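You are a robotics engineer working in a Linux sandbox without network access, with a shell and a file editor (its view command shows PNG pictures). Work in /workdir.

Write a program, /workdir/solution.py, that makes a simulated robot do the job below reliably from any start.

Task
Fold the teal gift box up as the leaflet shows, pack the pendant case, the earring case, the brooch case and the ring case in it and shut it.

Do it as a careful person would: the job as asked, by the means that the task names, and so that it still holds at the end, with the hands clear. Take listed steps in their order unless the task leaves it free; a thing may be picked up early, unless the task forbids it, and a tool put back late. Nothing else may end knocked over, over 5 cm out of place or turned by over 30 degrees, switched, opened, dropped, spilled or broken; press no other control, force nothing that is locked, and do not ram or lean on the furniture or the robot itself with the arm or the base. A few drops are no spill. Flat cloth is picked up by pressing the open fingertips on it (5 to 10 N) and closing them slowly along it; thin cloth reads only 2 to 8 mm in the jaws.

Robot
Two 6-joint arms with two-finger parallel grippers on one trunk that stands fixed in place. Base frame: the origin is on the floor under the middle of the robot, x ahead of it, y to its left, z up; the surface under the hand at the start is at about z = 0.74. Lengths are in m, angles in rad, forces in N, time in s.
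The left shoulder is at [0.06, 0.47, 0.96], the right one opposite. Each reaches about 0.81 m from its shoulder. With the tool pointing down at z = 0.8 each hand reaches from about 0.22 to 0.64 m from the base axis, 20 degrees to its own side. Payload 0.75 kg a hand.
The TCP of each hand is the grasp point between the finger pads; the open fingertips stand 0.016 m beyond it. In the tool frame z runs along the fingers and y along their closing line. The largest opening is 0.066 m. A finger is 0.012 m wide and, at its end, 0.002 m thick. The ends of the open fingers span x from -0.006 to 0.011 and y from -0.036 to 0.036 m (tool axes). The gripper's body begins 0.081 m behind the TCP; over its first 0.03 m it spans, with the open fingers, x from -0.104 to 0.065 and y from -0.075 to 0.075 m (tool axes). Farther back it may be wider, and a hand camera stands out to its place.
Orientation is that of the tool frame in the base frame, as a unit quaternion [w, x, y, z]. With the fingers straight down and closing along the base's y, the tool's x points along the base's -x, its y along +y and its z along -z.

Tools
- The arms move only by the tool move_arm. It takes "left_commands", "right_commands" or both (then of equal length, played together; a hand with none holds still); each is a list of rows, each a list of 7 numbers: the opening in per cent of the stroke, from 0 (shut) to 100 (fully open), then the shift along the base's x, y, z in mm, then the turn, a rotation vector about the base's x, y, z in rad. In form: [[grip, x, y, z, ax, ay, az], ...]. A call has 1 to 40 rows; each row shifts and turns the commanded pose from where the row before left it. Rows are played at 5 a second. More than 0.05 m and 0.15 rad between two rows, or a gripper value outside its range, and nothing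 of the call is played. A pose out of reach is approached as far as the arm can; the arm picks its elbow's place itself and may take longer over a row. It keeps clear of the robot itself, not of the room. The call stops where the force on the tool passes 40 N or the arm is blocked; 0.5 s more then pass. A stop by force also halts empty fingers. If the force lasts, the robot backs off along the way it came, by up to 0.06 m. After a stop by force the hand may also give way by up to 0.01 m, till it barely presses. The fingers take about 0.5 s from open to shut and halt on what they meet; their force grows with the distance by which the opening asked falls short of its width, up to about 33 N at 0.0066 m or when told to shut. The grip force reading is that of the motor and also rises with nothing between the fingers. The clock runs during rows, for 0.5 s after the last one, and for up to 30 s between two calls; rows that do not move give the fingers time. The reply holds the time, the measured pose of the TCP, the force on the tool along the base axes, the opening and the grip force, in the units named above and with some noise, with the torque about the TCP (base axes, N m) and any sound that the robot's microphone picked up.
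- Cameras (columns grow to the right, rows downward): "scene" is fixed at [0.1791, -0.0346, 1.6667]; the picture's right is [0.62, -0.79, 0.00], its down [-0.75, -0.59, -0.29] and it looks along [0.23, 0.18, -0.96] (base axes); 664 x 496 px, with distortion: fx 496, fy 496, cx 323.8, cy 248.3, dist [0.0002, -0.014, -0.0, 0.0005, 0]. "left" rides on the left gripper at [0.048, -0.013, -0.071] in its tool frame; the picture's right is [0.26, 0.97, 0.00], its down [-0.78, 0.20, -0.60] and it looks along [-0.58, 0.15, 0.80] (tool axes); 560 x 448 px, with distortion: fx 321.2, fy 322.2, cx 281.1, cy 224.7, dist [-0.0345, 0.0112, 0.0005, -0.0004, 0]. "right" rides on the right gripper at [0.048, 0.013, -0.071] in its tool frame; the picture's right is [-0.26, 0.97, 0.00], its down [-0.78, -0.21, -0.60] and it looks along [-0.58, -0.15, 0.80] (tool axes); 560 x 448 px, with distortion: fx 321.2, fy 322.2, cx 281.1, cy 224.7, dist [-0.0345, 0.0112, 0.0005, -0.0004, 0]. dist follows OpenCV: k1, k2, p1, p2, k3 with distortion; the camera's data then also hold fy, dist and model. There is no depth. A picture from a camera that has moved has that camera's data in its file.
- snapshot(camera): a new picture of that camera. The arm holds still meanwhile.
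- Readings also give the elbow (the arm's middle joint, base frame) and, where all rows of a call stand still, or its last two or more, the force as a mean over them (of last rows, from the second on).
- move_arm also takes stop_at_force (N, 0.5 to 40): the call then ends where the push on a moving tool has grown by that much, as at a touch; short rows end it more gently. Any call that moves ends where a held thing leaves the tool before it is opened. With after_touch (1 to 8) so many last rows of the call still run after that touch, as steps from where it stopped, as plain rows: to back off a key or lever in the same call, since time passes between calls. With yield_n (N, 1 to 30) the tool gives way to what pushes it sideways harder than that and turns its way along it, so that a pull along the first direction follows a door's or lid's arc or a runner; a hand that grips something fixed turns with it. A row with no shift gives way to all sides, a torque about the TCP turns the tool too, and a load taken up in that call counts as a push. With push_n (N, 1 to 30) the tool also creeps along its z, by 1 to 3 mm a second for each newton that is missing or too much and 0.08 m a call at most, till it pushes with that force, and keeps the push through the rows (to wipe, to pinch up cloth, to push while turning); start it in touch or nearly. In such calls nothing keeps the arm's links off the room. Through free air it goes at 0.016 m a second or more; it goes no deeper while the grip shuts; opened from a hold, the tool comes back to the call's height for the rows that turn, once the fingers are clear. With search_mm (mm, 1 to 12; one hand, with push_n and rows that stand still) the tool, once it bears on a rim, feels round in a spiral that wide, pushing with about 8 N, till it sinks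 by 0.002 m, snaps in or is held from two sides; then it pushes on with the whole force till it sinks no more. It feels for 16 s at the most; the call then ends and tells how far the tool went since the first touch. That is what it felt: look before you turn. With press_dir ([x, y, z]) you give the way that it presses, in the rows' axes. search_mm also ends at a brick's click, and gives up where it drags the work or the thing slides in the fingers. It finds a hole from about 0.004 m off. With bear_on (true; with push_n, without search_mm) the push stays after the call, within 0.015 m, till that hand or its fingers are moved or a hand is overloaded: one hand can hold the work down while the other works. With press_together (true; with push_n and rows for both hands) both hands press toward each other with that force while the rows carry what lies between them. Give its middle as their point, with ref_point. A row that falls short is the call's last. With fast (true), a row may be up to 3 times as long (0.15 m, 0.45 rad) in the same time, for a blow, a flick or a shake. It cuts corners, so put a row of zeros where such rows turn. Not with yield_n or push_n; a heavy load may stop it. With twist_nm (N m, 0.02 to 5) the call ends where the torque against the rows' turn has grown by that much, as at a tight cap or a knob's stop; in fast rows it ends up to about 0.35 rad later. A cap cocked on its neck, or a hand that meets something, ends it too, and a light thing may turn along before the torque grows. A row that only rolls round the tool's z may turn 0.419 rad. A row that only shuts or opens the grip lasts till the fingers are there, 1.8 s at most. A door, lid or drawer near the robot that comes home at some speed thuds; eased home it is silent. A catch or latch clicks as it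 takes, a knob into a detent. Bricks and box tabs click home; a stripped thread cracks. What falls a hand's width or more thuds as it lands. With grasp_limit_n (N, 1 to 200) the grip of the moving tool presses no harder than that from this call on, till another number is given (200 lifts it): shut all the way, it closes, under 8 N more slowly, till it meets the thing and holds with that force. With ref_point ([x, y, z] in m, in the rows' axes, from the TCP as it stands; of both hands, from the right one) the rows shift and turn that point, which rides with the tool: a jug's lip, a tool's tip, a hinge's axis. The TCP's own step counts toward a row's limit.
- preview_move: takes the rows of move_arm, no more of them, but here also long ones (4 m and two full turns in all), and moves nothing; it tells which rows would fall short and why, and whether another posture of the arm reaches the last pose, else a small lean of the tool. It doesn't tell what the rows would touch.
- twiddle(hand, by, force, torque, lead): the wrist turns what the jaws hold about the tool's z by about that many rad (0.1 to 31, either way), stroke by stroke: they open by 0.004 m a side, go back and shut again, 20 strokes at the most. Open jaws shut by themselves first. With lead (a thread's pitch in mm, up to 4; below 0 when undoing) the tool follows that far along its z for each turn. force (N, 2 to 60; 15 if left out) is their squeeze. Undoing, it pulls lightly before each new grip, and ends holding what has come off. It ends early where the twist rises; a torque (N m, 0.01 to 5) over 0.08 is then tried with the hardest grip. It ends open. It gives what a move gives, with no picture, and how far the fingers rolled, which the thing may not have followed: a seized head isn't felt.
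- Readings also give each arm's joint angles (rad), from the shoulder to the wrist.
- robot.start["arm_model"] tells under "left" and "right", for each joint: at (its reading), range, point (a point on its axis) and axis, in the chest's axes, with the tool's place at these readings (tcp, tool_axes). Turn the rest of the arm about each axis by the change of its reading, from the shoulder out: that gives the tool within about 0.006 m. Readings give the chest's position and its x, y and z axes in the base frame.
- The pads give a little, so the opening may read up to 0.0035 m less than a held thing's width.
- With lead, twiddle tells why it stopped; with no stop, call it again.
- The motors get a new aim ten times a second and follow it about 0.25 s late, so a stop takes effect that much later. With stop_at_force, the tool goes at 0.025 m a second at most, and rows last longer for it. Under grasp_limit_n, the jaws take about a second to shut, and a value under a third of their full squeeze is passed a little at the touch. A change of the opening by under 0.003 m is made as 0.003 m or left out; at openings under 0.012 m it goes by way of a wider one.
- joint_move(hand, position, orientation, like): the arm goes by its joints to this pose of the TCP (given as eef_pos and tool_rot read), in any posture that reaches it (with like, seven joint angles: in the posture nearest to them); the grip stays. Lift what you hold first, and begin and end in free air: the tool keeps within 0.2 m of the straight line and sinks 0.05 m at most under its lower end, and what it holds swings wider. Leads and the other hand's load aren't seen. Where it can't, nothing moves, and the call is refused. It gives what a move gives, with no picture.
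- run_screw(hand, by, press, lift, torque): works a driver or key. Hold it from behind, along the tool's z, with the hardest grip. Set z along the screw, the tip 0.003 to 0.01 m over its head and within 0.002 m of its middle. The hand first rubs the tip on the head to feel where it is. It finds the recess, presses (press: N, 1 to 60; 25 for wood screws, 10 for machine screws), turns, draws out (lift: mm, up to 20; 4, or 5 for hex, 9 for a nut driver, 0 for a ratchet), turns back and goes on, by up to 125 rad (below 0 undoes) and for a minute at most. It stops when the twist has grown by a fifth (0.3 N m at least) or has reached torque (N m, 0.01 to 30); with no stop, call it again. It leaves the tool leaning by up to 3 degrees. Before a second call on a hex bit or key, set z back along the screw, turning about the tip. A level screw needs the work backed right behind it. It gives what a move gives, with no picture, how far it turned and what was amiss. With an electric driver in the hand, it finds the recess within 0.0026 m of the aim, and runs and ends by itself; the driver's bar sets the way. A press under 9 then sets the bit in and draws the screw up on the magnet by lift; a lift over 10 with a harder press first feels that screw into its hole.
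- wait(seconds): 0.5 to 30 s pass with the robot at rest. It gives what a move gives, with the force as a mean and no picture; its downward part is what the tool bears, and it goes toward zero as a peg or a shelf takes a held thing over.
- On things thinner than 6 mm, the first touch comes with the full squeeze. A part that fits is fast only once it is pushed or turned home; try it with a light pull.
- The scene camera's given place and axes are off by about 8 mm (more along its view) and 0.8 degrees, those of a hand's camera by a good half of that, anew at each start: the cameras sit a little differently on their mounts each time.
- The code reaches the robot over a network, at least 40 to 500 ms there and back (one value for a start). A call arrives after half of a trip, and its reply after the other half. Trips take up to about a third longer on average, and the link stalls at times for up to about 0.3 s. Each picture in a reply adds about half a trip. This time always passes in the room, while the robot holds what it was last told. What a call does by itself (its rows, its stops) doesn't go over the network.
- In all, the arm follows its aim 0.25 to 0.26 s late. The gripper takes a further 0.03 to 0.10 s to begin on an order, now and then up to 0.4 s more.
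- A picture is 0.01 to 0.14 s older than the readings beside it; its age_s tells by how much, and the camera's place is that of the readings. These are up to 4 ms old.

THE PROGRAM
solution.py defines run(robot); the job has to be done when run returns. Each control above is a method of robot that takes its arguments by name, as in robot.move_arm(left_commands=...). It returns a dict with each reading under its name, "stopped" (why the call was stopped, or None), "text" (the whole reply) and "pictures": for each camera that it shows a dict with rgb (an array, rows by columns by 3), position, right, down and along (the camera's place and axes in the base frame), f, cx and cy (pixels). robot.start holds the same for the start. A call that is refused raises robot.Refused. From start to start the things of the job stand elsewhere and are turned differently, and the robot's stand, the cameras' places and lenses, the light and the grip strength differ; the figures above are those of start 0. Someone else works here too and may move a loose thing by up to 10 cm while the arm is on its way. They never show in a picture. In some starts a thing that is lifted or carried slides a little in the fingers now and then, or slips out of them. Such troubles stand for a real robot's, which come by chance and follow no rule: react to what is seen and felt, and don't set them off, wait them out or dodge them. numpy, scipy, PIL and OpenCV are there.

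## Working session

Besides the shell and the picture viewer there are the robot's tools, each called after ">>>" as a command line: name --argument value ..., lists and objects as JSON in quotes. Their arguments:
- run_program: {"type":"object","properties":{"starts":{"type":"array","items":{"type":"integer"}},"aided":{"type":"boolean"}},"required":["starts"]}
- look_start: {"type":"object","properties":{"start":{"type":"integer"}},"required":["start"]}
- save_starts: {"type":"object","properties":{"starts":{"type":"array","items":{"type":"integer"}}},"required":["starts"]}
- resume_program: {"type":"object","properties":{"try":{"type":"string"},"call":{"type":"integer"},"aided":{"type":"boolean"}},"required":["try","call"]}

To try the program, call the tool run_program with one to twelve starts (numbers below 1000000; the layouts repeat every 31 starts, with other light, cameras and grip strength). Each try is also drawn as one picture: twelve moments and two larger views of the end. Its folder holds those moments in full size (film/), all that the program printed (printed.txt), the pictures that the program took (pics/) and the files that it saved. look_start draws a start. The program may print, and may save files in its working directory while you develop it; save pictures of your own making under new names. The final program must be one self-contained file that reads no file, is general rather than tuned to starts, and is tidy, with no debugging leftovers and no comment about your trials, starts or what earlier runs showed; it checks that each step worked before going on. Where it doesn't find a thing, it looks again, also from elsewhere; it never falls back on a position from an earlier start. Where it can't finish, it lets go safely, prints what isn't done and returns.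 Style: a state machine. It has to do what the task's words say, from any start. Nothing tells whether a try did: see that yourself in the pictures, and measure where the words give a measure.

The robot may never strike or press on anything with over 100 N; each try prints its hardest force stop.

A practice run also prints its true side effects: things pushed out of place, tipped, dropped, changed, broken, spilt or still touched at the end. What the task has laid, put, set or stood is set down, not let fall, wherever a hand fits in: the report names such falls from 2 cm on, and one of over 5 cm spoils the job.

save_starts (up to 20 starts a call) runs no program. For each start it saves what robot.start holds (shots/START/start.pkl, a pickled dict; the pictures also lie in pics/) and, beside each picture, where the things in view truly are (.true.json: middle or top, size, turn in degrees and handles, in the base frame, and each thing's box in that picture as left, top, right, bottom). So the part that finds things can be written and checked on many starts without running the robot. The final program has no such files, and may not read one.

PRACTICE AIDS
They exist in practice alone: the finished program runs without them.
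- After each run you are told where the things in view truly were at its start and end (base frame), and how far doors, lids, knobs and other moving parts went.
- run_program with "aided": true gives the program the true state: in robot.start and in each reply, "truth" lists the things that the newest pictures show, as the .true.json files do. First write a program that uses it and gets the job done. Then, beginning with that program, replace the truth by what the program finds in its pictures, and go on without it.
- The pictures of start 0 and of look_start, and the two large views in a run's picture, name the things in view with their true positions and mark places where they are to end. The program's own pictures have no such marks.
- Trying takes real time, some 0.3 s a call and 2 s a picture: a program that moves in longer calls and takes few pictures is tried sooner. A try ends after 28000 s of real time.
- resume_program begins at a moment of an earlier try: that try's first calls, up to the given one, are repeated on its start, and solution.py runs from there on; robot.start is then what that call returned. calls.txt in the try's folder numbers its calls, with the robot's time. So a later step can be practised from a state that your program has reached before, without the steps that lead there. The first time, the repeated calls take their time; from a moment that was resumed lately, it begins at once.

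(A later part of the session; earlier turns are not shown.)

```bash
cd /workdir; ls; wc -l src/*.py ex.py dev.py; cat src/a_geom.py
```

```text
L
__pycache__
an_fric.py
calib_arm.py
calib_shape.py
dev.py
dev0.py
dry.py
e1.py
e10.py
e2.py
e3.py
e4.py
e5.py
e6.py
e7.py
e8.py
e9.py
ex.py
kin.py
lay.py
lib.py
mk.sh
mont.py
pics
runs
shots
solution.py
src
src_old1
start0
t.py
t1.py
t10.py
t11.py
t2.py
t3.py
t4.py
t5.py
t6.py
t7.py
t8.py
t9.py
tv.py
v
  295 src/a_geom.py
  335 src/b_vision.py
  193 src/c_motion.py
  247 src/d_plan.py
  142 src/e_strokes.py
  156 src/f_acts.py
   82 ex.py
   65 dev.py
 1515 total
from collections import namedtuple
from functools import partial
from itertools import combinations, product

import cv2
import numpy as np
from scipy.ndimage import binary_dilation, map_coordinates
from scipy.spatial import ConvexHull, cKDTree
from scipy.spatial.distance import cdist
from scipy.spatial.transform import Rotation

MM = 0.001
DEG = np.pi / 180
TABLE_Z = 0.74
EX, EY, EZ = np.eye(3)
DOWN = np.diag([-1.0, 1.0, -1.0])          # fingers straight down, closing along y


# ---------------------------------------------------------------- rigid frames

def unit(v):
    v = np.asarray(v, float)
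    return v / np.linalg.norm(v, axis=-1, keepdims=True)


def turn(rotvec):
    return cv2.Rodrigues(np.asarray(rotvec, float))[0]


def rotvec_of(rot):
    return Rotation.from_matrix(rot).as_rotvec()


def frame(rot=None, pos=(0, 0, 0)):
    out = np.eye(4)
    if rot is not None:
        out[:3, :3] = rot
    out[:3, 3] = pos
    return out


def inverse(pose):
    return frame(pose[:3, :3].T, -pose[:3, :3].T @ pose[:3, 3])


def carry(pose, points):
    return np.asarray(points, float) @ pose[:3, :3].T + pose[:3, 3]


def placed(place):
    """The frame of a thing on the table at (x, y, yaw), or of each of many."""
    place = np.asarray(place, float)
    out = np.zeros(place.shape[:-1] + (4, 4)) + frame(pos=(0, 0, TABLE_Z))
    out[..., :2, 3] = place[..., :2]
    out[..., 0, 0] = out[..., 1, 1] = np.cos(place[..., 2])
    out[..., 1, 0], out[..., 0, 1] = np.sin(place[..., 2]), -np.sin(place[..., 2])
    return out


def swing(point, rotvec):
    """The motion that turns about an axis through a point."""
    rot = turn(rotvec)
    return frame(rot, point - rot @ point)


def shifted(pose, shift):
    return frame(pose[:3, :3], pose[:3, 3] + shift)


def between(a, b, share):
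    rot = turn(share * rotvec_of(b[:3, :3] @ a[:3, :3].T)) @ a[:3, :3]
    return frame(rot, a[:3, 3] + share * (b[:3, 3] - a[:3, 3]))


def gap(a, b):
    """Distance and angle from one pose to another."""
    return np.linalg.norm(b[:3, 3] - a[:3, 3]), np.linalg.norm(rotvec_of(b[:3, :3] @ a[:3, :3].T))


def wrap(angle):
    return (angle + np.pi) % (2 * np.pi) - np.pi


# ---------------------------------------------------------------- the arms

class Chain:
    """Kinematics of one arm, with the small errors that set it apart from its readings.

    The errors are: six joint offsets, a shift of the shoulder, two link lengths and two sags.
    """

    ERRORS = np.array([0.03] * 6 + [0.003] * 3 + [0.001] * 2 + [0.0005] * 2)
    UPPER = np.array([0.05955, 0.0, 0.3])
    FORE, HAND = 0.3, 0.1998
    EASY = np.array([-3.054, -1.815, 0.4, -3.054, 0.15, -3.054])
    HIGH = np.array([3.054, 1.221, 3.106, 3.054, 2.199, 3.054])

    def __init__(self, side):
        self.sign = -1 if side == "left" else 1
        self.shoulder = np.array([0.06, -0.47 * self.sign, 0.96])

    def links(self, q, errors=None):
        """The tool's pose, the joints' axes and a point on each of them."""
        shoulder, upper, fore, s = self.shoulder, self.UPPER, self.FORE, self.sign
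        if errors is not None:
            q = q + errors[:6]
            q[1:3] += errors[11:13] * self.weight_torques(q)
            shoulder, upper, fore = shoulder + errors[6:9], upper + errors[9] * EZ, fore + errors[10]
        waist = turn(s * q[0] * EZ)
        elbow = shoulder + waist @ turn(q[1] * EY) @ upper
        arm = waist @ turn((q[1] + q[2]) * EY)
        wrist = elbow + fore * arm[:, 2]
        rolled = arm @ turn(s * q[3] * EZ)
        tool = rolled @ turn(q[4] * EY) @ turn(s * q[5] * EZ)
        axes = np.array([s * EZ, waist[:, 1], waist[:, 1], s * arm[:, 2], rolled[:, 1], s * tool[:, 2]])
        points = np.array([shoulder, shoulder, elbow, wrist, wrist, wrist])
        return frame(tool, wrist + self.HAND * tool[:, 2]), axes, points

    def pose(self, q, errors=None):
        return self.links(q, errors)[0]

    def weight_torques(self, q):
        """Roughly what the arm's own weight puts on shoulder and elbow, in N m."""
        upper = 0.05955 * np.cos(q[1]) + 0.3 * np.sin(q[1])
        slope = q[1] + q[2]
        hand = np.sin(slope) * np.cos(q[4]) + np.cos(slope) * np.sin(q[4]) * np.cos(q[3])
        elbow = 3.6 * np.sin(slope) + 0.58 * hand
        return np.array([21.2 * upper + elbow, elbow])

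    def joints(self, pose, errors=None):
        """The joint readings at which the tool has this pose (or each of many); NaN where it is out of reach."""
        q, aim = self._solve(pose), pose
        for _ in range(3 if errors is not None else 0):
            if np.isfinite(q).all():
                aim = aim @ inverse(self.pose(q, errors)) @ pose
                q = self._solve(aim)
        return q

    def _solve(self, pose):
        x, y, z = np.moveaxis(pose[..., :3, 3] - self.HAND * pose[..., :3, 2] - self.shoulder, -1, 0)
        upper, crank = np.linalg.norm(self.UPPER), np.arctan2(self.UPPER[0], self.UPPER[2])
        cos_bend = (x * x + y * y + z * z - upper ** 2 - self.FORE ** 2) / (2 * upper * self.FORE)
        bend, heading = np.arccos(np.where(abs(cos_bend) <= 1, cos_bend, np.nan)), np.arctan2(y, x)
        lean = np.arctan2(np.hypot(x, y), z) - np.arctan2(self.FORE * np.sin(bend), upper + self.FORE * cos_bend)
        cos, sin = (f(np.stack([heading, lean + bend]))[..., None] for f in (np.cos, np.sin))
        out = cos[0] * pose[..., 0, :3] + sin[0] * pose[..., 1, :3]
        across = cos[0] * pose[..., 1, :3] - sin[0] * pose[..., 0, :3]
        under, along = cos[1] * out - sin[1] * pose[..., 2, :3], sin[1] * out + cos[1] * pose[..., 2, :3]
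        s = self.sign
        return np.stack([s * heading, lean - crank, bend + crank, s * np.arctan2(across[..., 2], under[..., 2]),
                         np.arccos(np.clip(along[..., 2], -1, 1)), s * np.arctan2(along[..., 1], -along[..., 0])], -1)

    def room(self, q):
        """How far a posture (or each of many) is from the joint limits, a stretched elbow and a straight wrist."""
        return np.nan_to_num(np.minimum(q - self.EASY, self.HIGH - q).min(axis=-1), nan=-1.0)


STROKE = 0.066
TIP = np.array([4.0, 0.0, 16.0]) * MM      # the middle of the shut fingertips in the tool frame


def finger_hull(side, opening):
    """Corners of one finger in the tool frame; side is +1 or -1 along the closing line."""
    rings = [(16, -1, 9, 0, 2), (-36, -22, 21, 5, 23), (-58, -29, 32, 7, 26), (-75, -22, 24, 7, 26)]
    return np.array([(x * MM, side * (opening / 2 + y * MM), z * MM)
                     for z, x0, x1, y0, y1 in rings for x in (x0, x1) for y in (y0, y1)])


def block(x0, x1, y0, y1, z0, z1):
    return np.array([(x, y, z) for x in (x0, x1) for y in (y0, y1) for z in (z0, z1)]) * MM


PALM = [block(-35, 32, -76, 76, -110, -74), block(-32, 32, -30, 30, -200, -110),
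        block(-106, -30, -24, 24, -135, -80), block(30, 66, -26, 26, -100, -62)]
PLATFORM = block(-100, 182, -600, 600, 700, 824)


# ---------------------------------------------------------------- the box
# Box frame: origin under the middle of the floor, x to the right side, y to the lid, z up.

CARD = 3.0 * MM


class Panel:
    """A flat piece of the blank: its hinge and its convex parts, as they lie before folding.

    A part is a list of corners in mm, anticlockwise. A third entry marks an edge that is not a cut.
    """

    def __init__(self, parent, pivot, axis, *parts, holes=()):
        self.parent = parent
        self.pivot = np.array([pivot[0] * MM, pivot[1] * MM, CARD / 2])
        self.axis = np.array([axis[0], axis[1], 0.0])
        self.parts, self.holes = parts, holes


def mirrored(part):
    marks = [corner[2:] for corner in part]
    return [(-part[i][0], part[i][1], *marks[i - 1]) for i in reversed(range(len(part)))]


def blank_panels():
    slot = [(29, -64.3), (66, -64.3), (66, -59.6), (29, -59.6)]
    tab = [(32, -155.8), (63, -155.8), (64.5, -152.9, 1), (30.5, -152.9)]
    panels = {
        "floor": Panel(None, (0, 0), (0, 0), [(-86.4, -66.6, 1), (86.4, -66.6, 1), (86.4, 66.6, 1), (-86.4, 66.6, 1)],
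                       holes=(slot, mirrored(slot))),
        "front": Panel("floor", (0, -66.6), (-1, 0),
                       [(-86.8, -106.7, 1), (86.8, -106.7), (86.8, -66.6, 1), (-86.8, -66.6)]),
        "top": Panel("front", (0, -106.7), (-1, 0),
                     [(-85, -113.5, 1), (85, -113.5), (85, -106.7, 1), (-85, -106.7)]),
        "inner": Panel("top", (0, -113.5), (-1, 0),
                       [(-80.6, -152.9), (80.6, -152.9), (83.7, -113.5, 1), (-83.7, -113.5)], tab, mirrored(tab)),
        "back": Panel("floor", (0, 66.6), (1, 0), [(-86.6, 66.6, 1), (86.6, 66.6), (86.6, 106.8, 1), (-86.6, 106.8)]),
        "lid": Panel("back", (0, 106.8), (1, 0),
                     [(-81.8, 106.8, 1), (81.8, 106.8, 1), (81.8, 230.1, 1), (-81.8, 230.1, 1)]),
        "flap": Panel("lid", (0, 230.1), (1, 0), [(-77.3, 230.1, 1), (77.3, 230.1), (65.9, 261.6), (-65.9, 261.6)]),
    }
    side = [(86.4, -66), (126.5, -66), (126.5, 63.2), (86.4, 63.2, 1)]
    front_ear = [(89.5, -116.6), (114.4, -116.6), (124.5, -96.6), (124.5, -63.2, 1), (89.5, -63.2)]
    back_ear = [(89.5, 63.2, 1), (124.5, 63.2), (124.5, 89.8), (114.6, 109.5), (89.5, 109.5)]
    wing = [(81.8, 111), (88, 112.3), (95, 116.5), (102, 124.5), (108.3, 135), (114, 147), (114, 210.6),
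            (81.8, 223.2, 1)]
    for name, s, copy in (("right", 1, list), ("left", -1, mirrored)):
        panels[name + " side"] = Panel("floor", (s * 86.4, 0), (0, -s), copy(side))
        panels[name + " front ear"] = Panel(name + " side", (0, -63.2), (-1, 0), copy(front_ear))
        panels[name + " back ear"] = Panel(name + " side", (0, 63.2), (1, 0), copy(back_ear))
        panels[name + " wing"] = Panel("lid", (s * 81.8, 0), (0, -s), copy(wing))
    return panels


PANELS = blank_panels()
CREASES = [name for name in PANELS if name != "floor"]


def panel_frames(floor, angles):
    """For each panel, the motion from the flat blank to where it is now."""
    frames = {"floor": floor}
    for name in CREASES:
        panel = PANELS[name]
        frames[name] = frames[panel.parent] @ swing(panel.pivot, panel.axis * angles.get(name, 0.0))
    return frames


def hinged_on(name):
    """The creases between the floor and this panel."""
    return [] if name == "floor" else hinged_on(PANELS[name].parent) + [name]


class Solid:
    """A convex slab of the blank as half-spaces, with points along its edges."""

    def __init__(self, panel, part, hole=False):
        self.panel = panel
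        self.corners = np.array([corner[:2] for corner in part]) * MM
        ahead = np.roll(self.corners, -1, axis=0) - self.corners
        out = unit(np.c_[ahead[:, 1], -ahead[:, 0], np.zeros(len(part))])
        self.normals = np.r_[[EZ, -EZ], out]
        self.offsets = np.r_[CARD + hole * 1e-4, 0.0, (out[:, :2] * self.corners).sum(axis=1)]
        self.teal = np.array([not hole] * 2 + [len(corner) > 2 for corner in part])
        self.vertices = np.array([(*corner, z) for z in (0, CARD) for corner in self.corners])
        points, tangents = [], []
        for start, step in zip(self.corners, ahead):
            length = np.linalg.norm(step)
            count = int((length - 3 * MM) / (4 * MM))
            for share in 0.5 + (np.arange(count) - (count - 1) / 2) * 4 * MM / length:
                for z in (CARD,) if hole else (0.0, CARD):
                    points.append((*(start + share * step), z))
                    tangents.append((*(step / length), 0.0))
        self.points, self.tangents = np.reshape(points, (-1, 3)), np.reshape(tangents, (-1, 3))
        spans = zip(self.corners.min(axis=0), self.corners.max(axis=0))
        grid = np.array([(*spot, 0) for spot in product(*(np.arange(low, high, 9 * MM)[1:] for low, high in spans))])
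        grid = grid.reshape(-1, 3)
        within = grid[(grid @ self.normals.T <= self.offsets).all(axis=1)]
        self.cloud = np.r_[within, self.points[::4], self.vertices[:len(part)]] + CARD / 2 * EZ


SOLIDS = ([Solid(name, part) for name, panel in PANELS.items() for part in panel.parts]
          + [Solid("floor", part, hole=True) for part in PANELS["floor"].holes])
OUTLINE_ENDS = np.cumsum([len(solid.corners) for solid in SOLIDS])[:-1]


def cast(frames, origin, rays):
    """For each ray: the depth of the first hit on the blank, and whether that spot is teal."""
    depth, teal = np.full(len(rays), np.inf), np.zeros(len(rays), bool)
    for solid in SOLIDS:
        pose = frames[solid.panel]
        normals = solid.normals @ pose[:3, :3].T
        slope = rays @ normals.T
        reach = (solid.offsets + normals @ (pose[:3, 3] - origin)) / np.where(abs(slope) < 1e-9, 1e-9, slope)
        entry = np.where(slope <= -1e-9, reach, -np.inf)
        first = entry.max(axis=1)
        hit = (first < np.where(slope > -1e-9, reach, np.inf).min(axis=1)) & (first > 0) & (first < depth)
        depth[hit], teal[hit] = first[hit], solid.teal[entry[hit].argmax(axis=1)]
    return depth, teal
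```

```bash
cd /workdir; cat src/c_motion.py src/d_plan.py
```

```text
# ---------------------------------------------------------------- moving and looking

class Trouble(Exception):
    """Something went wrong that the current step cannot put right."""


def tool_pose(point, along, across, at=TIP):
    """The pose that puts the tool's point `at` here, fingers along one direction and closing along another."""
    z = unit(along)
    y = unit(np.asarray(across, float) - z * (z @ across))
    rot = np.c_[np.cross(y, z), y, z]
    return frame(rot, np.asarray(point, float) - rot @ at)


def lean_and_spin(pose):
    """An orientation as a spin about the vertical from DOWN, and then a lean (a rotation vector)."""
    axis = np.cross(-EZ, pose[:3, 2])
    lean = axis / max(np.linalg.norm(axis), 1e-9) * np.arccos(np.clip(-pose[2, 2], -1, 1))
    spun = turn(-lean) @ pose[:3, :3] @ DOWN
    return lean, np.arctan2(spun[1, 0], spun[0, 0])


NO_PUSH = np.zeros(3)
Key = namedtuple("Key", "pose opening push angles", defaults=(NO_PUSH, None))


class Hand:
    """One arm: its readings, and the lead its command needs to overcome the joints' sag and friction."""

    PLAY = np.array([2.5, 10.0, 7.0, 3.0, 5.0, 4.0]) * 1e-3
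    STIFFNESS = np.array([175.0, 320.0, 480.0, 80.0, 200.0, 50.0])

    def __init__(self, side, chain):
        self.side, self.chain = side, chain
        self.q = self.goal = self.command = self.force = None
        self.width = self.opening = STROKE
        self.heading, self.push = np.zeros(6), NO_PUSH
        self.trims = np.zeros((2, 6))

    def read(self, reply):
        w, x, y, z = reply[self.side + "_tool_rot"]
        q = self.chain.joints(frame(Rotation.from_quat([x, y, z, w]).as_matrix(), reply[self.side + "_eef_pos"]))
        rounded = np.delete(reply[self.side + "_joint angles"], 2)
        self.q = q if abs(q - rounded).max() < 0.01 else rounded
        self.width, self.force = reply[self.side + "_gripper_width"], np.array(reply[self.side + "_ft_force"])

    def lead(self):
        load = self.chain.weight_torques(self.goal)[0] * 1e-3
        sag = np.array([0, -3e-3 - 2.8 * load, -5.5e-3, 0, 0, 0])
        trim = self.trims[0] + (self.heading + 1) / 2 * (self.trims[1] - self.trims[0])
        tool, axes, points = self.chain.links(self.goal)
        bent = np.cross(axes, carry(tool, TIP) - points) @ self.push / self.STIFFNESS
        return sag + self.heading * (self.PLAY + (0, 1.3 * load, 0, 0, 0, 0)) + trim + bent

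    def row(self, goal, opening, push=NO_PUSH):
        """The row of move_arm that takes the joints to this goal, the fingertips pushing with this force."""
        self.heading = np.clip(self.heading + (goal - self.goal) / 0.002, -1, 1)
        self.goal, self.opening, self.push, before = goal, opening, push, self.command
        self.command = self.chain.pose(goal + self.lead())
        return [float(v) for v in (np.clip(100 * opening / STROKE, 0, 100), *(self.command - before)[:3, 3] / MM,
                                   *rotvec_of(self.command[:3, :3] @ before[:3, :3].T))]

    def learn(self):
        """After a free move: put the miss of each joint down to its friction, and head for the goal."""
        miss = self.goal - self.q
        for way, trim in zip((-1, 1), self.trims):
            trim += np.where(self.heading * way > 0.9, np.clip(miss, -0.012, 0.012), 0)
        self.trims = np.clip(self.trims, -0.025, 0.025)
        self.heading = np.where(abs(miss) > 0.0008, np.sign(miss), self.heading)


class Rig:
    """Both arms and the cameras. Poses here are true ones, as far as the belief knows the arms' errors."""

    ROW_SHIFT, ROW_TURN = 0.025, 0.095

    def __init__(self, robot):
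        self.robot, self.belief, self.room = robot, Belief(), Room()
        self.hands = {side: Hand(side, chain) for side, chain in self.belief.chains.items()}
        self.read(robot.start)

    def read(self, reply):
        for hand in self.hands.values():
            hand.read(reply)

    def pose(self, side):
        return self.belief.tool(side, self.hands[side].q)

    def aim(self, side):
        return self.belief.tool(side, self.hands[side].goal)

    def solve(self, side, pose):
        return self.hands[side].chain.joints(pose, self.belief[side])

    def anchor(self, side):
        """Make the arm's command known, by sending it to where it is."""
        hand = self.hands[side]
        hand.goal, hand.heading, hand.push = hand.q, np.zeros(6), NO_PUSH
        hand.command = hand.chain.pose(hand.goal + hand.lead())
        x, y, z, w = Rotation.from_matrix(hand.command[:3, :3]).as_quat().tolist()
        self.read(self.robot.joint_move(hand=side, position=hand.command[:3, 3].tolist(), orientation=[w, x, y, z],
                                        like=np.insert(hand.q, 2, 0).tolist()))

    def play(self, tracks, **options):
        """Play lists of (joints, opening, push), one entry a row. Returns why it was stopped, if it was."""
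        length = max(len(track) for track in tracks.values())
        for first in range(0, length, 40):
            rows = {side + "_commands": [self.hands[side].row(*track[min(i, len(track) - 1)])
                                         for i in range(first, min(first + 40, length))]
                    for side, track in tracks.items()}
            reply = self.robot.move_arm(**rows, **options)
            self.read(reply)
            if reply["stopped"] or "out of reach" in reply["text"]:
                for side in tracks:
                    self.anchor(side)
                return reply["stopped"] or "out of reach"
        return None

    def track(self, side, waypoints, speed=0.12, start=None):
        """Rows along straight lines through poses or keys."""
        hand, step, rows = self.hands[side], min(0.2 * speed, self.ROW_SHIFT), []
        last = start or Key(self.aim(side), hand.opening, hand.push)
        for waypoint in waypoints:
            key = waypoint if isinstance(waypoint, Key) else Key(waypoint, last.opening)
            distance, angle = gap(last.pose, key.pose)
            count = int(np.ceil(max(distance / step, angle / min(8 * step, self.ROW_TURN), key.opening != last.opening,
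                                    np.linalg.norm(key.push - last.push) / 3) - 1e-3))
            for share in np.arange(1, count + 1) / max(count, 1):
                q = self.solve(side, between(last.pose, key.pose, share))
                if hand.chain.room(q) < -0.1:
                    raise Trouble(f"the {side} hand cannot reach {key.pose[:3, 3].round(3)}")
                rows.append((q, last.opening + share * (key.opening - last.opening),
                             last.push + share * (key.push - last.push)))
            last = key
        return rows

    def move(self, side, *waypoints, speed=0.12, **options):
        return self.play({side: self.track(side, waypoints, speed)}, **options)

    def glide(self, side, start, end):
        """Joints along a straight line between two poses, the hand spinning the way that its wrist allows."""
        (lean_a, spin_a), (lean_b, spin_b) = lean_and_spin(start), lean_and_spin(end)
        for spin in sorted(wrap(spin_b - spin_a) + np.array([0, -2, 2]) * np.pi, key=abs):
            angle = np.hypot(spin, np.linalg.norm(lean_b - lean_a))
            count = int(max(gap(start, end)[0] / self.ROW_SHIFT, angle / self.ROW_TURN)) + 1
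            path = [self.solve(side, frame(turn(lean_a + share * (lean_b - lean_a)) @ turn((spin_a + share * spin) * EZ)
                                           @ DOWN, start[:3, 3] + share * (end - start)[:3, 3]))
                    for share in np.linspace(0, 1, count + 1)]
            if min(map(self.hands[side].chain.room, path)) > -0.1 and abs(np.diff(path, axis=0)).max() < 0.6:
                return path[1:]
        return None

    def route(self, side, pose, opening=None, height=0.10, approach=(0, 0, 0)):
        """Rows that rise, cross over at a safe height and come down to a pose."""
        hand, over = self.hands[side], shifted(pose, -np.asarray(approach))
        opening = hand.opening if opening is None else opening
        start, end = (shifted(p, EZ * max(0, TABLE_Z + height - p[2, 3])) for p in (self.aim(side), over))
        path = self.glide(side, start, end)
        if path is None:
            middle = hand.chain.pose(np.array([hand.goal[0], 0.2, 1.5, 0, np.pi - 1.7, 0]))
            legs = self.glide(side, start, middle), self.glide(side, middle, end)
            if None in legs:
                raise Trouble(f"the {side} hand finds no way to {pose[:3, 3].round(3)}")
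            path = legs[0] + legs[1]
        return (self.track(side, [start]) + [(q, opening) for q in path]
                + self.track(side, [over, pose], start=Key(end, opening)))

    def travel(self, side, pose, opening=None, **way):
        stopped = self.play({side: self.route(side, pose, opening, **way)})
        if stopped:
            raise Trouble(f"the {side} arm was stopped on its way: {stopped}")

    def settle(self, side, tolerance=0.7 * MM, tries=3):
        """In free air: correct what friction has left between the tool and its aim."""
        hand = self.hands[side]
        for _ in range(tries):
            if gap(self.pose(side), self.aim(side))[0] < tolerance:
                break
            hand.learn()
            self.play({side: [(hand.goal, hand.opening)]})

    def grip(self, side, opening, **options):
        """Move the fingers alone. Returns the width they come to."""
        hand = self.hands[side]
        self.play({side: [(hand.goal, opening, hand.push)]}, **options)
        return hand.width

    def picture(self, camera, reply=None):
        reply = reply or self.robot.snapshot(camera=camera)
        return Picture(camera, reply["pictures"][camera], {side: hand.q for side, hand in self.hands.items()},
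                       {side: hand.width for side, hand in self.hands.items()})


# ---------------------------------------------------------------- room for the hands and the box

class Hull:
    """A convex piece of the hand as half-spaces, with points along its edges."""

    def __init__(self, corners):
        hull = ConvexHull(corners)
        planes = np.unique(hull.equations.round(6), axis=0)
        self.normals, self.offsets = planes[:, :3], -planes[:, 3]
        on = abs(corners @ self.normals.T - self.offsets) < 1e-5
        self.points = np.concatenate([
            np.linspace(corners[i], corners[j], int(np.linalg.norm(corners[i] - corners[j]) / (2 * MM)) + 2)
            for i, j in combinations(hull.vertices, 2) if (on[i] & on[j]).sum() >= 2])

    def distance(self, points):
        return (points @ self.normals.T - self.offsets).max(axis=-1)


FINGERS = {s: Hull(finger_hull(s, 0.0)) for s in (1, -1)}
PALM_HULLS = [Hull(part) for part in PALM]
# The hand as balls (x, y, z, radius); those of the fingers move apart with them.
PALM_BALLS = np.array([(0, y, -92, 40) for y in (-50, 0, 50)] + [(0, 0, z, 42) for z in (-140, -190)]
                      + [(-78, 0, -107, 40), (46, 0, -82, 32)]) * MM
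FINGER_BALLS = np.array([(4, 2, 6, 11), (2, 7, -14, 18), (0, 14, -45, 27)]) * MM
BODY_X, BODY_Z = 0.188, 0.855              # the robot's own platform reaches this far and this high
SIDES = ("left", "right")
OTHER = {"left": "right", "right": "left"}


def finger_points(finger, opening):
    return FINGERS[finger].points + finger * opening / 2 * EY


def hand_balls(pose, opening):
    balls = np.concatenate([PALM_BALLS] + [(FINGER_BALLS + (0, opening / 2, 0, 0)) * (1, s, 1, 1) for s in (1, -1)])
    return np.c_[carry(pose, balls[:, :3]), balls[:, 3]]


def balls_apart(a, b):
    """The least gap between two sets of balls; b may be a stack of such sets."""
    gaps = cdist(a[:, :3], b.reshape(-1, 4)[:, :3]) - a[:, 3:] - b.reshape(-1, 4)[:, 3]
    return gaps.min(axis=0).reshape(b.shape[:-1]).min(axis=-1)


def hand_corners(pose, opening):
    return carry(pose, np.concatenate(PALM + [finger_hull(s, opening)[:8] for s in (1, -1)]))


def card_points(angles, panels=PANELS):
    """Points all over these panels, in the box frame."""
    frames = panel_frames(np.eye(4), angles)
    return np.concatenate([np.empty((0, 3))] + [carry(frames[s.panel], s.cloud) for s in SOLIDS if s.panel in panels])


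def clearance(pose, opening, for_palm, for_fingers):
    """The least gap from a hand's palm to one set of points on the card and from its fingers to another."""
    palm, fingers = (carry(inverse(pose), points) for points in (for_palm, for_fingers))
    palm, fingers = palm[palm[:, 2] < -0.05], fingers[(abs(fingers) < 0.08).all(axis=1)]
    gaps = [hull.distance(palm) for hull in PALM_HULLS]
    gaps += [hull.distance(fingers - s * opening / 2 * EY) for s, hull in FINGERS.items()]
    return np.concatenate(gaps).min(initial=0.02) - CARD / 2


class Room:
    """Which of the table is bare, and how high the things on the rest of it may be."""

    CELL, CORNER, SHAPE = 5 * MM, np.array([0.0, -0.7]), (190, 300)
    TALL, BESIDE, LOW = 0.13, 0.05, 0.022
    NEAR_EDGE, FAR = 0.27, 0.6

    def __init__(self):
        self.cells = np.c_[np.indices(self.SHAPE).reshape(2, -1).T * self.CELL + self.CORNER,
                           np.full(np.prod(self.SHAPE), TABLE_Z)]
        self.bare = np.zeros(len(self.cells), bool)
        self.tray = None
        self.heights = self.distances = None

    def see(self, belief, picture):
        pose = belief.camera(picture)
        pixels, depth = picture.pixels(pose, self.cells)
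        seen = (depth > 0.05) & picture.inside(pixels) & ~picture.at(belief.hidden_by_robot(picture, pose, 6), pixels)
        colour = np.log(picture.at(picture.rgb, pixels) + 4)
        tint = colour[:, ::2] - colour[:, 1:2]
        near_card = cKDTree(carry(belief.box(), card_points(belief.angles()))[:, :2]).query(
            self.cells[:, :2], distance_upper_bound=0.04)[0]
        wood = seen & (near_card > 0.01) & (near_card < 0.04) & (tint[:, 0] - tint[:, 1] > 0.3)
        if wood.sum() > 50:
            table = np.linalg.norm(tint - np.median(tint[wood], axis=0), axis=1) < 0.2
            self.bare[seen] = (table | picture.at(picture.is_teal, pixels))[seen]
        self.bare |= near_card < 8 * MM
        self.measure()

    def measure(self):
        taken = ~self.bare & (self.cells[:, 0] > self.NEAR_EDGE)
        taken = cv2.morphologyEx(taken.reshape(self.SHAPE).astype(np.uint8), cv2.MORPH_OPEN, np.ones((4, 4), np.uint8))
        heights = taken * np.where(self.cells[:, 0] > self.FAR, self.TALL, self.BESIDE).reshape(self.SHAPE)
        if self.tray is not None:
            low = np.linalg.norm(self.cells[:, :2] - self.tray, axis=1) < 0.17
            heights = np.where(low.reshape(self.SHAPE), taken * self.LOW, heights)
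        self.heights = cv2.dilate(heights, np.ones((5, 5), np.uint8))
        self.distances = cv2.distanceTransform(1 - taken, cv2.DIST_L2, 5) * self.CELL

    def at(self, grid, points):
        index = np.round((points[..., :2] - self.CORNER) / self.CELL).astype(int)
        return grid[np.clip(index[..., 0], 0, self.SHAPE[0] - 1), np.clip(index[..., 1], 0, self.SHAPE[1] - 1)]

    def hand_fits(self, corners):
        """Whether a hand with these corners (or each of many) is clear of the things around and of the robot."""
        height = self.at(self.heights, corners)
        return (((corners[..., 2] > TABLE_Z + height + 0.01) | (height == 0))
                & ((corners[..., 0] > BODY_X) | (corners[..., 2] > BODY_Z))).all(axis=-1)


def spread_over(frames, points):
    """Points of the box frame, for each of many places of the box."""
    return points @ np.swapaxes(frames[:, :3, :3], 1, 2) + frames[:, None, :3, 3]


# ---------------------------------------------------------------- choosing a stroke, an arm and a place
# Strokes are given in the box frame, so that they follow the box when it is seen to have moved.

class Stroke:
    """One way to do a step: make(angles) gives its keys for the creases as they are."""

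    def __init__(self, make, angles, cost=0.0):
        self.make, self.cost = make, cost
        keys = make(angles)
        self.keys = [keys[i] for i in np.unique(np.linspace(0, len(keys) - 1, 7).round().astype(int))]
        self.poses = np.array([key.pose for key in self.keys])
        self.corners = np.concatenate([hand_corners(key.pose, key.opening) for key in self.keys])
        self.balls = np.concatenate([hand_balls(key.pose, key.opening) for key in self.keys])

    def is_clear(self, touched):
        """Whether the hand keeps off the table and the card; the fingers may touch the named panels."""
        rest = [name for name in PANELS if name not in touched]
        return all(hand_corners(key.pose, 0.0)[:8 * len(PALM), 2].min() > 0.015
                   and clearance(key.pose, key.opening, card_points(key.angles), card_points(key.angles, rest)) > 2 * MM
                   for key in self.keys)

    def ease(self, rig, side, boxes):
        """How well an arm can play the stroke with the box in each of these frames; -inf where it cannot."""
        chain = rig.hands[side].chain
        q = chain.joints(boxes[:, None] @ self.poses) - rig.belief[side][:6]
        room = chain.room(q).min(axis=1)
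        able = (room > 0.08) & (abs(np.diff(q, axis=1)).max(axis=(1, 2), initial=0) < 1.5)
        able[able] = rig.room.hand_fits(spread_over(boxes[able], self.corners))
        return np.where(able, np.minimum(room, 0.4) - self.cost, -np.inf)


def pressing(spot, lean, heading, spin, angles):
    """The key at which the shut fingers stand on a spot of the box frame."""
    rot = turn(heading * EZ) @ turn(lean * EY) @ turn(spin * EZ) @ DOWN
    low = min(np.r_[finger_hull(1, 0)[:4], finger_hull(-1, 0)[:4]], key=lambda point: rot[2] @ point) if lean else TIP
    return [Key(frame(rot, spot - rot @ low), 0.0, angles=angles)]


def holds_on(spots, stages):
    """Ways to press on one of these spots that keep clear of the card in all these stages of folding."""
    frames = [panel_frames(np.eye(4), angles) for angles in stages]
    raised = [name for name in PANELS if any(abs(carry(f[name], PANELS[name].pivot + 0.03 * np.cross(
        EZ, PANELS[name].axis))[2]) > 6 * MM for f in frames)]
    points = np.concatenate([card_points(angles, raised) for angles in stages])
    tilts = [(0, 0)] + list(product((25, 45), range(0, 360, 40)))
    holds = [Stroke(partial(pressing, spot, lean * DEG, heading * DEG, spin * DEG), stages[0], lean / 300 + cost)
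             for (cost, spot), (lean, heading), spin in product(spots, tilts, (0, 90, 180, 270))]
    return [hold for hold in holds if hold.corners[:8 * len(PALM), 2].min() > 0.015
            and clearance(hold.poses[0], 0.0, points, points) > 4 * MM]


Plan = namedtuple("Plan", "side stroke hold way")


class Places:
    """The places to which the box can be slid without touching anything, and the way to each."""

    STEP = np.array([0.015, 0.015, 10 * DEG])

    def __init__(self, rig, may_turn):
        now = rig.belief["place"]
        counts = [np.arange(np.ceil((low - at) / step), (high - at) / step)
                  for low, high, at, step in zip((0.27, -0.05), (0.56, 0.42), now, self.STEP)]
        counts = [np.union1d(steps, [0]) for steps in counts] + [np.arange(-19, 20) if may_turn else [0]]
        cells = np.stack(np.meshgrid(*counts, indexing="ij"), axis=-1)
        self.places, here = now + cells * self.STEP, (cells == 0).all(axis=-1)
        points = card_points(rig.belief.angles())
        rim = np.concatenate([np.linspace(a, b, int(np.linalg.norm(b - a) / 0.015) + 1, endpoint=False)
                              for hull in [points[ConvexHull(points[:, :2]).vertices]]
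                              for a, b in zip(hull, np.roll(hull, -1, axis=0))])
        rim = spread_over(placed(self.places.reshape(-1, 3)), rim)
        space = np.minimum(rig.room.at(rig.room.distances, rim), rim[..., 0] - BODY_X).min(axis=1).reshape(here.shape)
        free = space >= min(0.012, space[here][0])
        self.steps = np.where(here, 0.0, np.inf)
        for step in range(1, here.size):
            reached = binary_dilation(np.isfinite(self.steps), np.ones((3, 3, 3))) & free & np.isinf(self.steps)
            if not reached.any():
                break
            self.steps[reached] = step
        self.cells = np.argwhere(np.isfinite(self.steps))
        self.boxes = placed(self.places[tuple(self.cells.T)])
        self.costs = 0.03 * self.steps[tuple(self.cells.T)]

    def way(self, index):
        cell, home, way = self.cells[index], np.argwhere(self.steps == 0)[0], []
        while self.steps[tuple(cell)] > 0:
            way.insert(0, self.places[tuple(cell)])
            nearer = self.cells[(abs(self.cells - cell).max(axis=1) == 1)
                                & (self.steps[tuple(self.cells.T)] < self.steps[tuple(cell)])]
            aim = cell + (home - cell) / self.steps[tuple(cell)]
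            cell = min(nearer, key=lambda near: np.linalg.norm(near - aim))
        return way


def best_plan(rig, strokes, holds, boxes, costs):
    """(score, index of the place, side, stroke, hold) of the best way, with the box in one of these frames."""
    best = (-np.inf, 0, None, None, None)
    fit = holds and np.array([balls_apart(stroke.balls, np.array([hold.balls for hold in holds])) > 0.012
                              for stroke in strokes])
    for side in SIDES:
        ease = np.array([stroke.ease(rig, side, boxes) for stroke in strokes]) - costs
        places = np.argsort(-ease.max(axis=0))[:1500]
        places = places[np.isfinite(ease.max(axis=0)[places])]
        ease, chosen = ease[:, places], None
        if holds and len(places):
            holding = np.array([hold.ease(rig, OTHER[side], boxes[places]) for hold in holds])
            chosen = [np.where(row[:, None], holding, -np.inf) for row in fit]
            ease = 0.6 * ease + 0.4 * np.array([table.max(axis=0) for table in chosen])
        if len(places) and ease.max() > best[0]:
            i, j = np.unravel_index(ease.argmax(), ease.shape)
            best = ease.max(), places[j], side, strokes[i], holds[chosen[i][:, j].argmax()] if holds else None
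    return best


def plan(rig, strokes, touched, spots=(), may_move=True, may_turn=False):
    """The best stroke and hold, with the way along which the box is to be slid first if that is worth it."""
    strokes = [stroke for stroke in strokes if stroke.is_clear(touched)]
    holds = holds_on(spots, [key.angles for key in strokes[0].keys]) if strokes and spots else []
    if not strokes or (spots and not holds):
        return None
    score, _, *best = best_plan(rig, strokes, holds, rig.belief.box()[None], 0.0)
    if may_move and score < 0.05:
        places = Places(rig, may_turn)
        better, index, *there = best_plan(rig, strokes, holds, places.boxes, places.costs)
        if better > score + 0.06:
            return Plan(*there, places.way(index))
    return Plan(*best, []) if np.isfinite(score) else None
```

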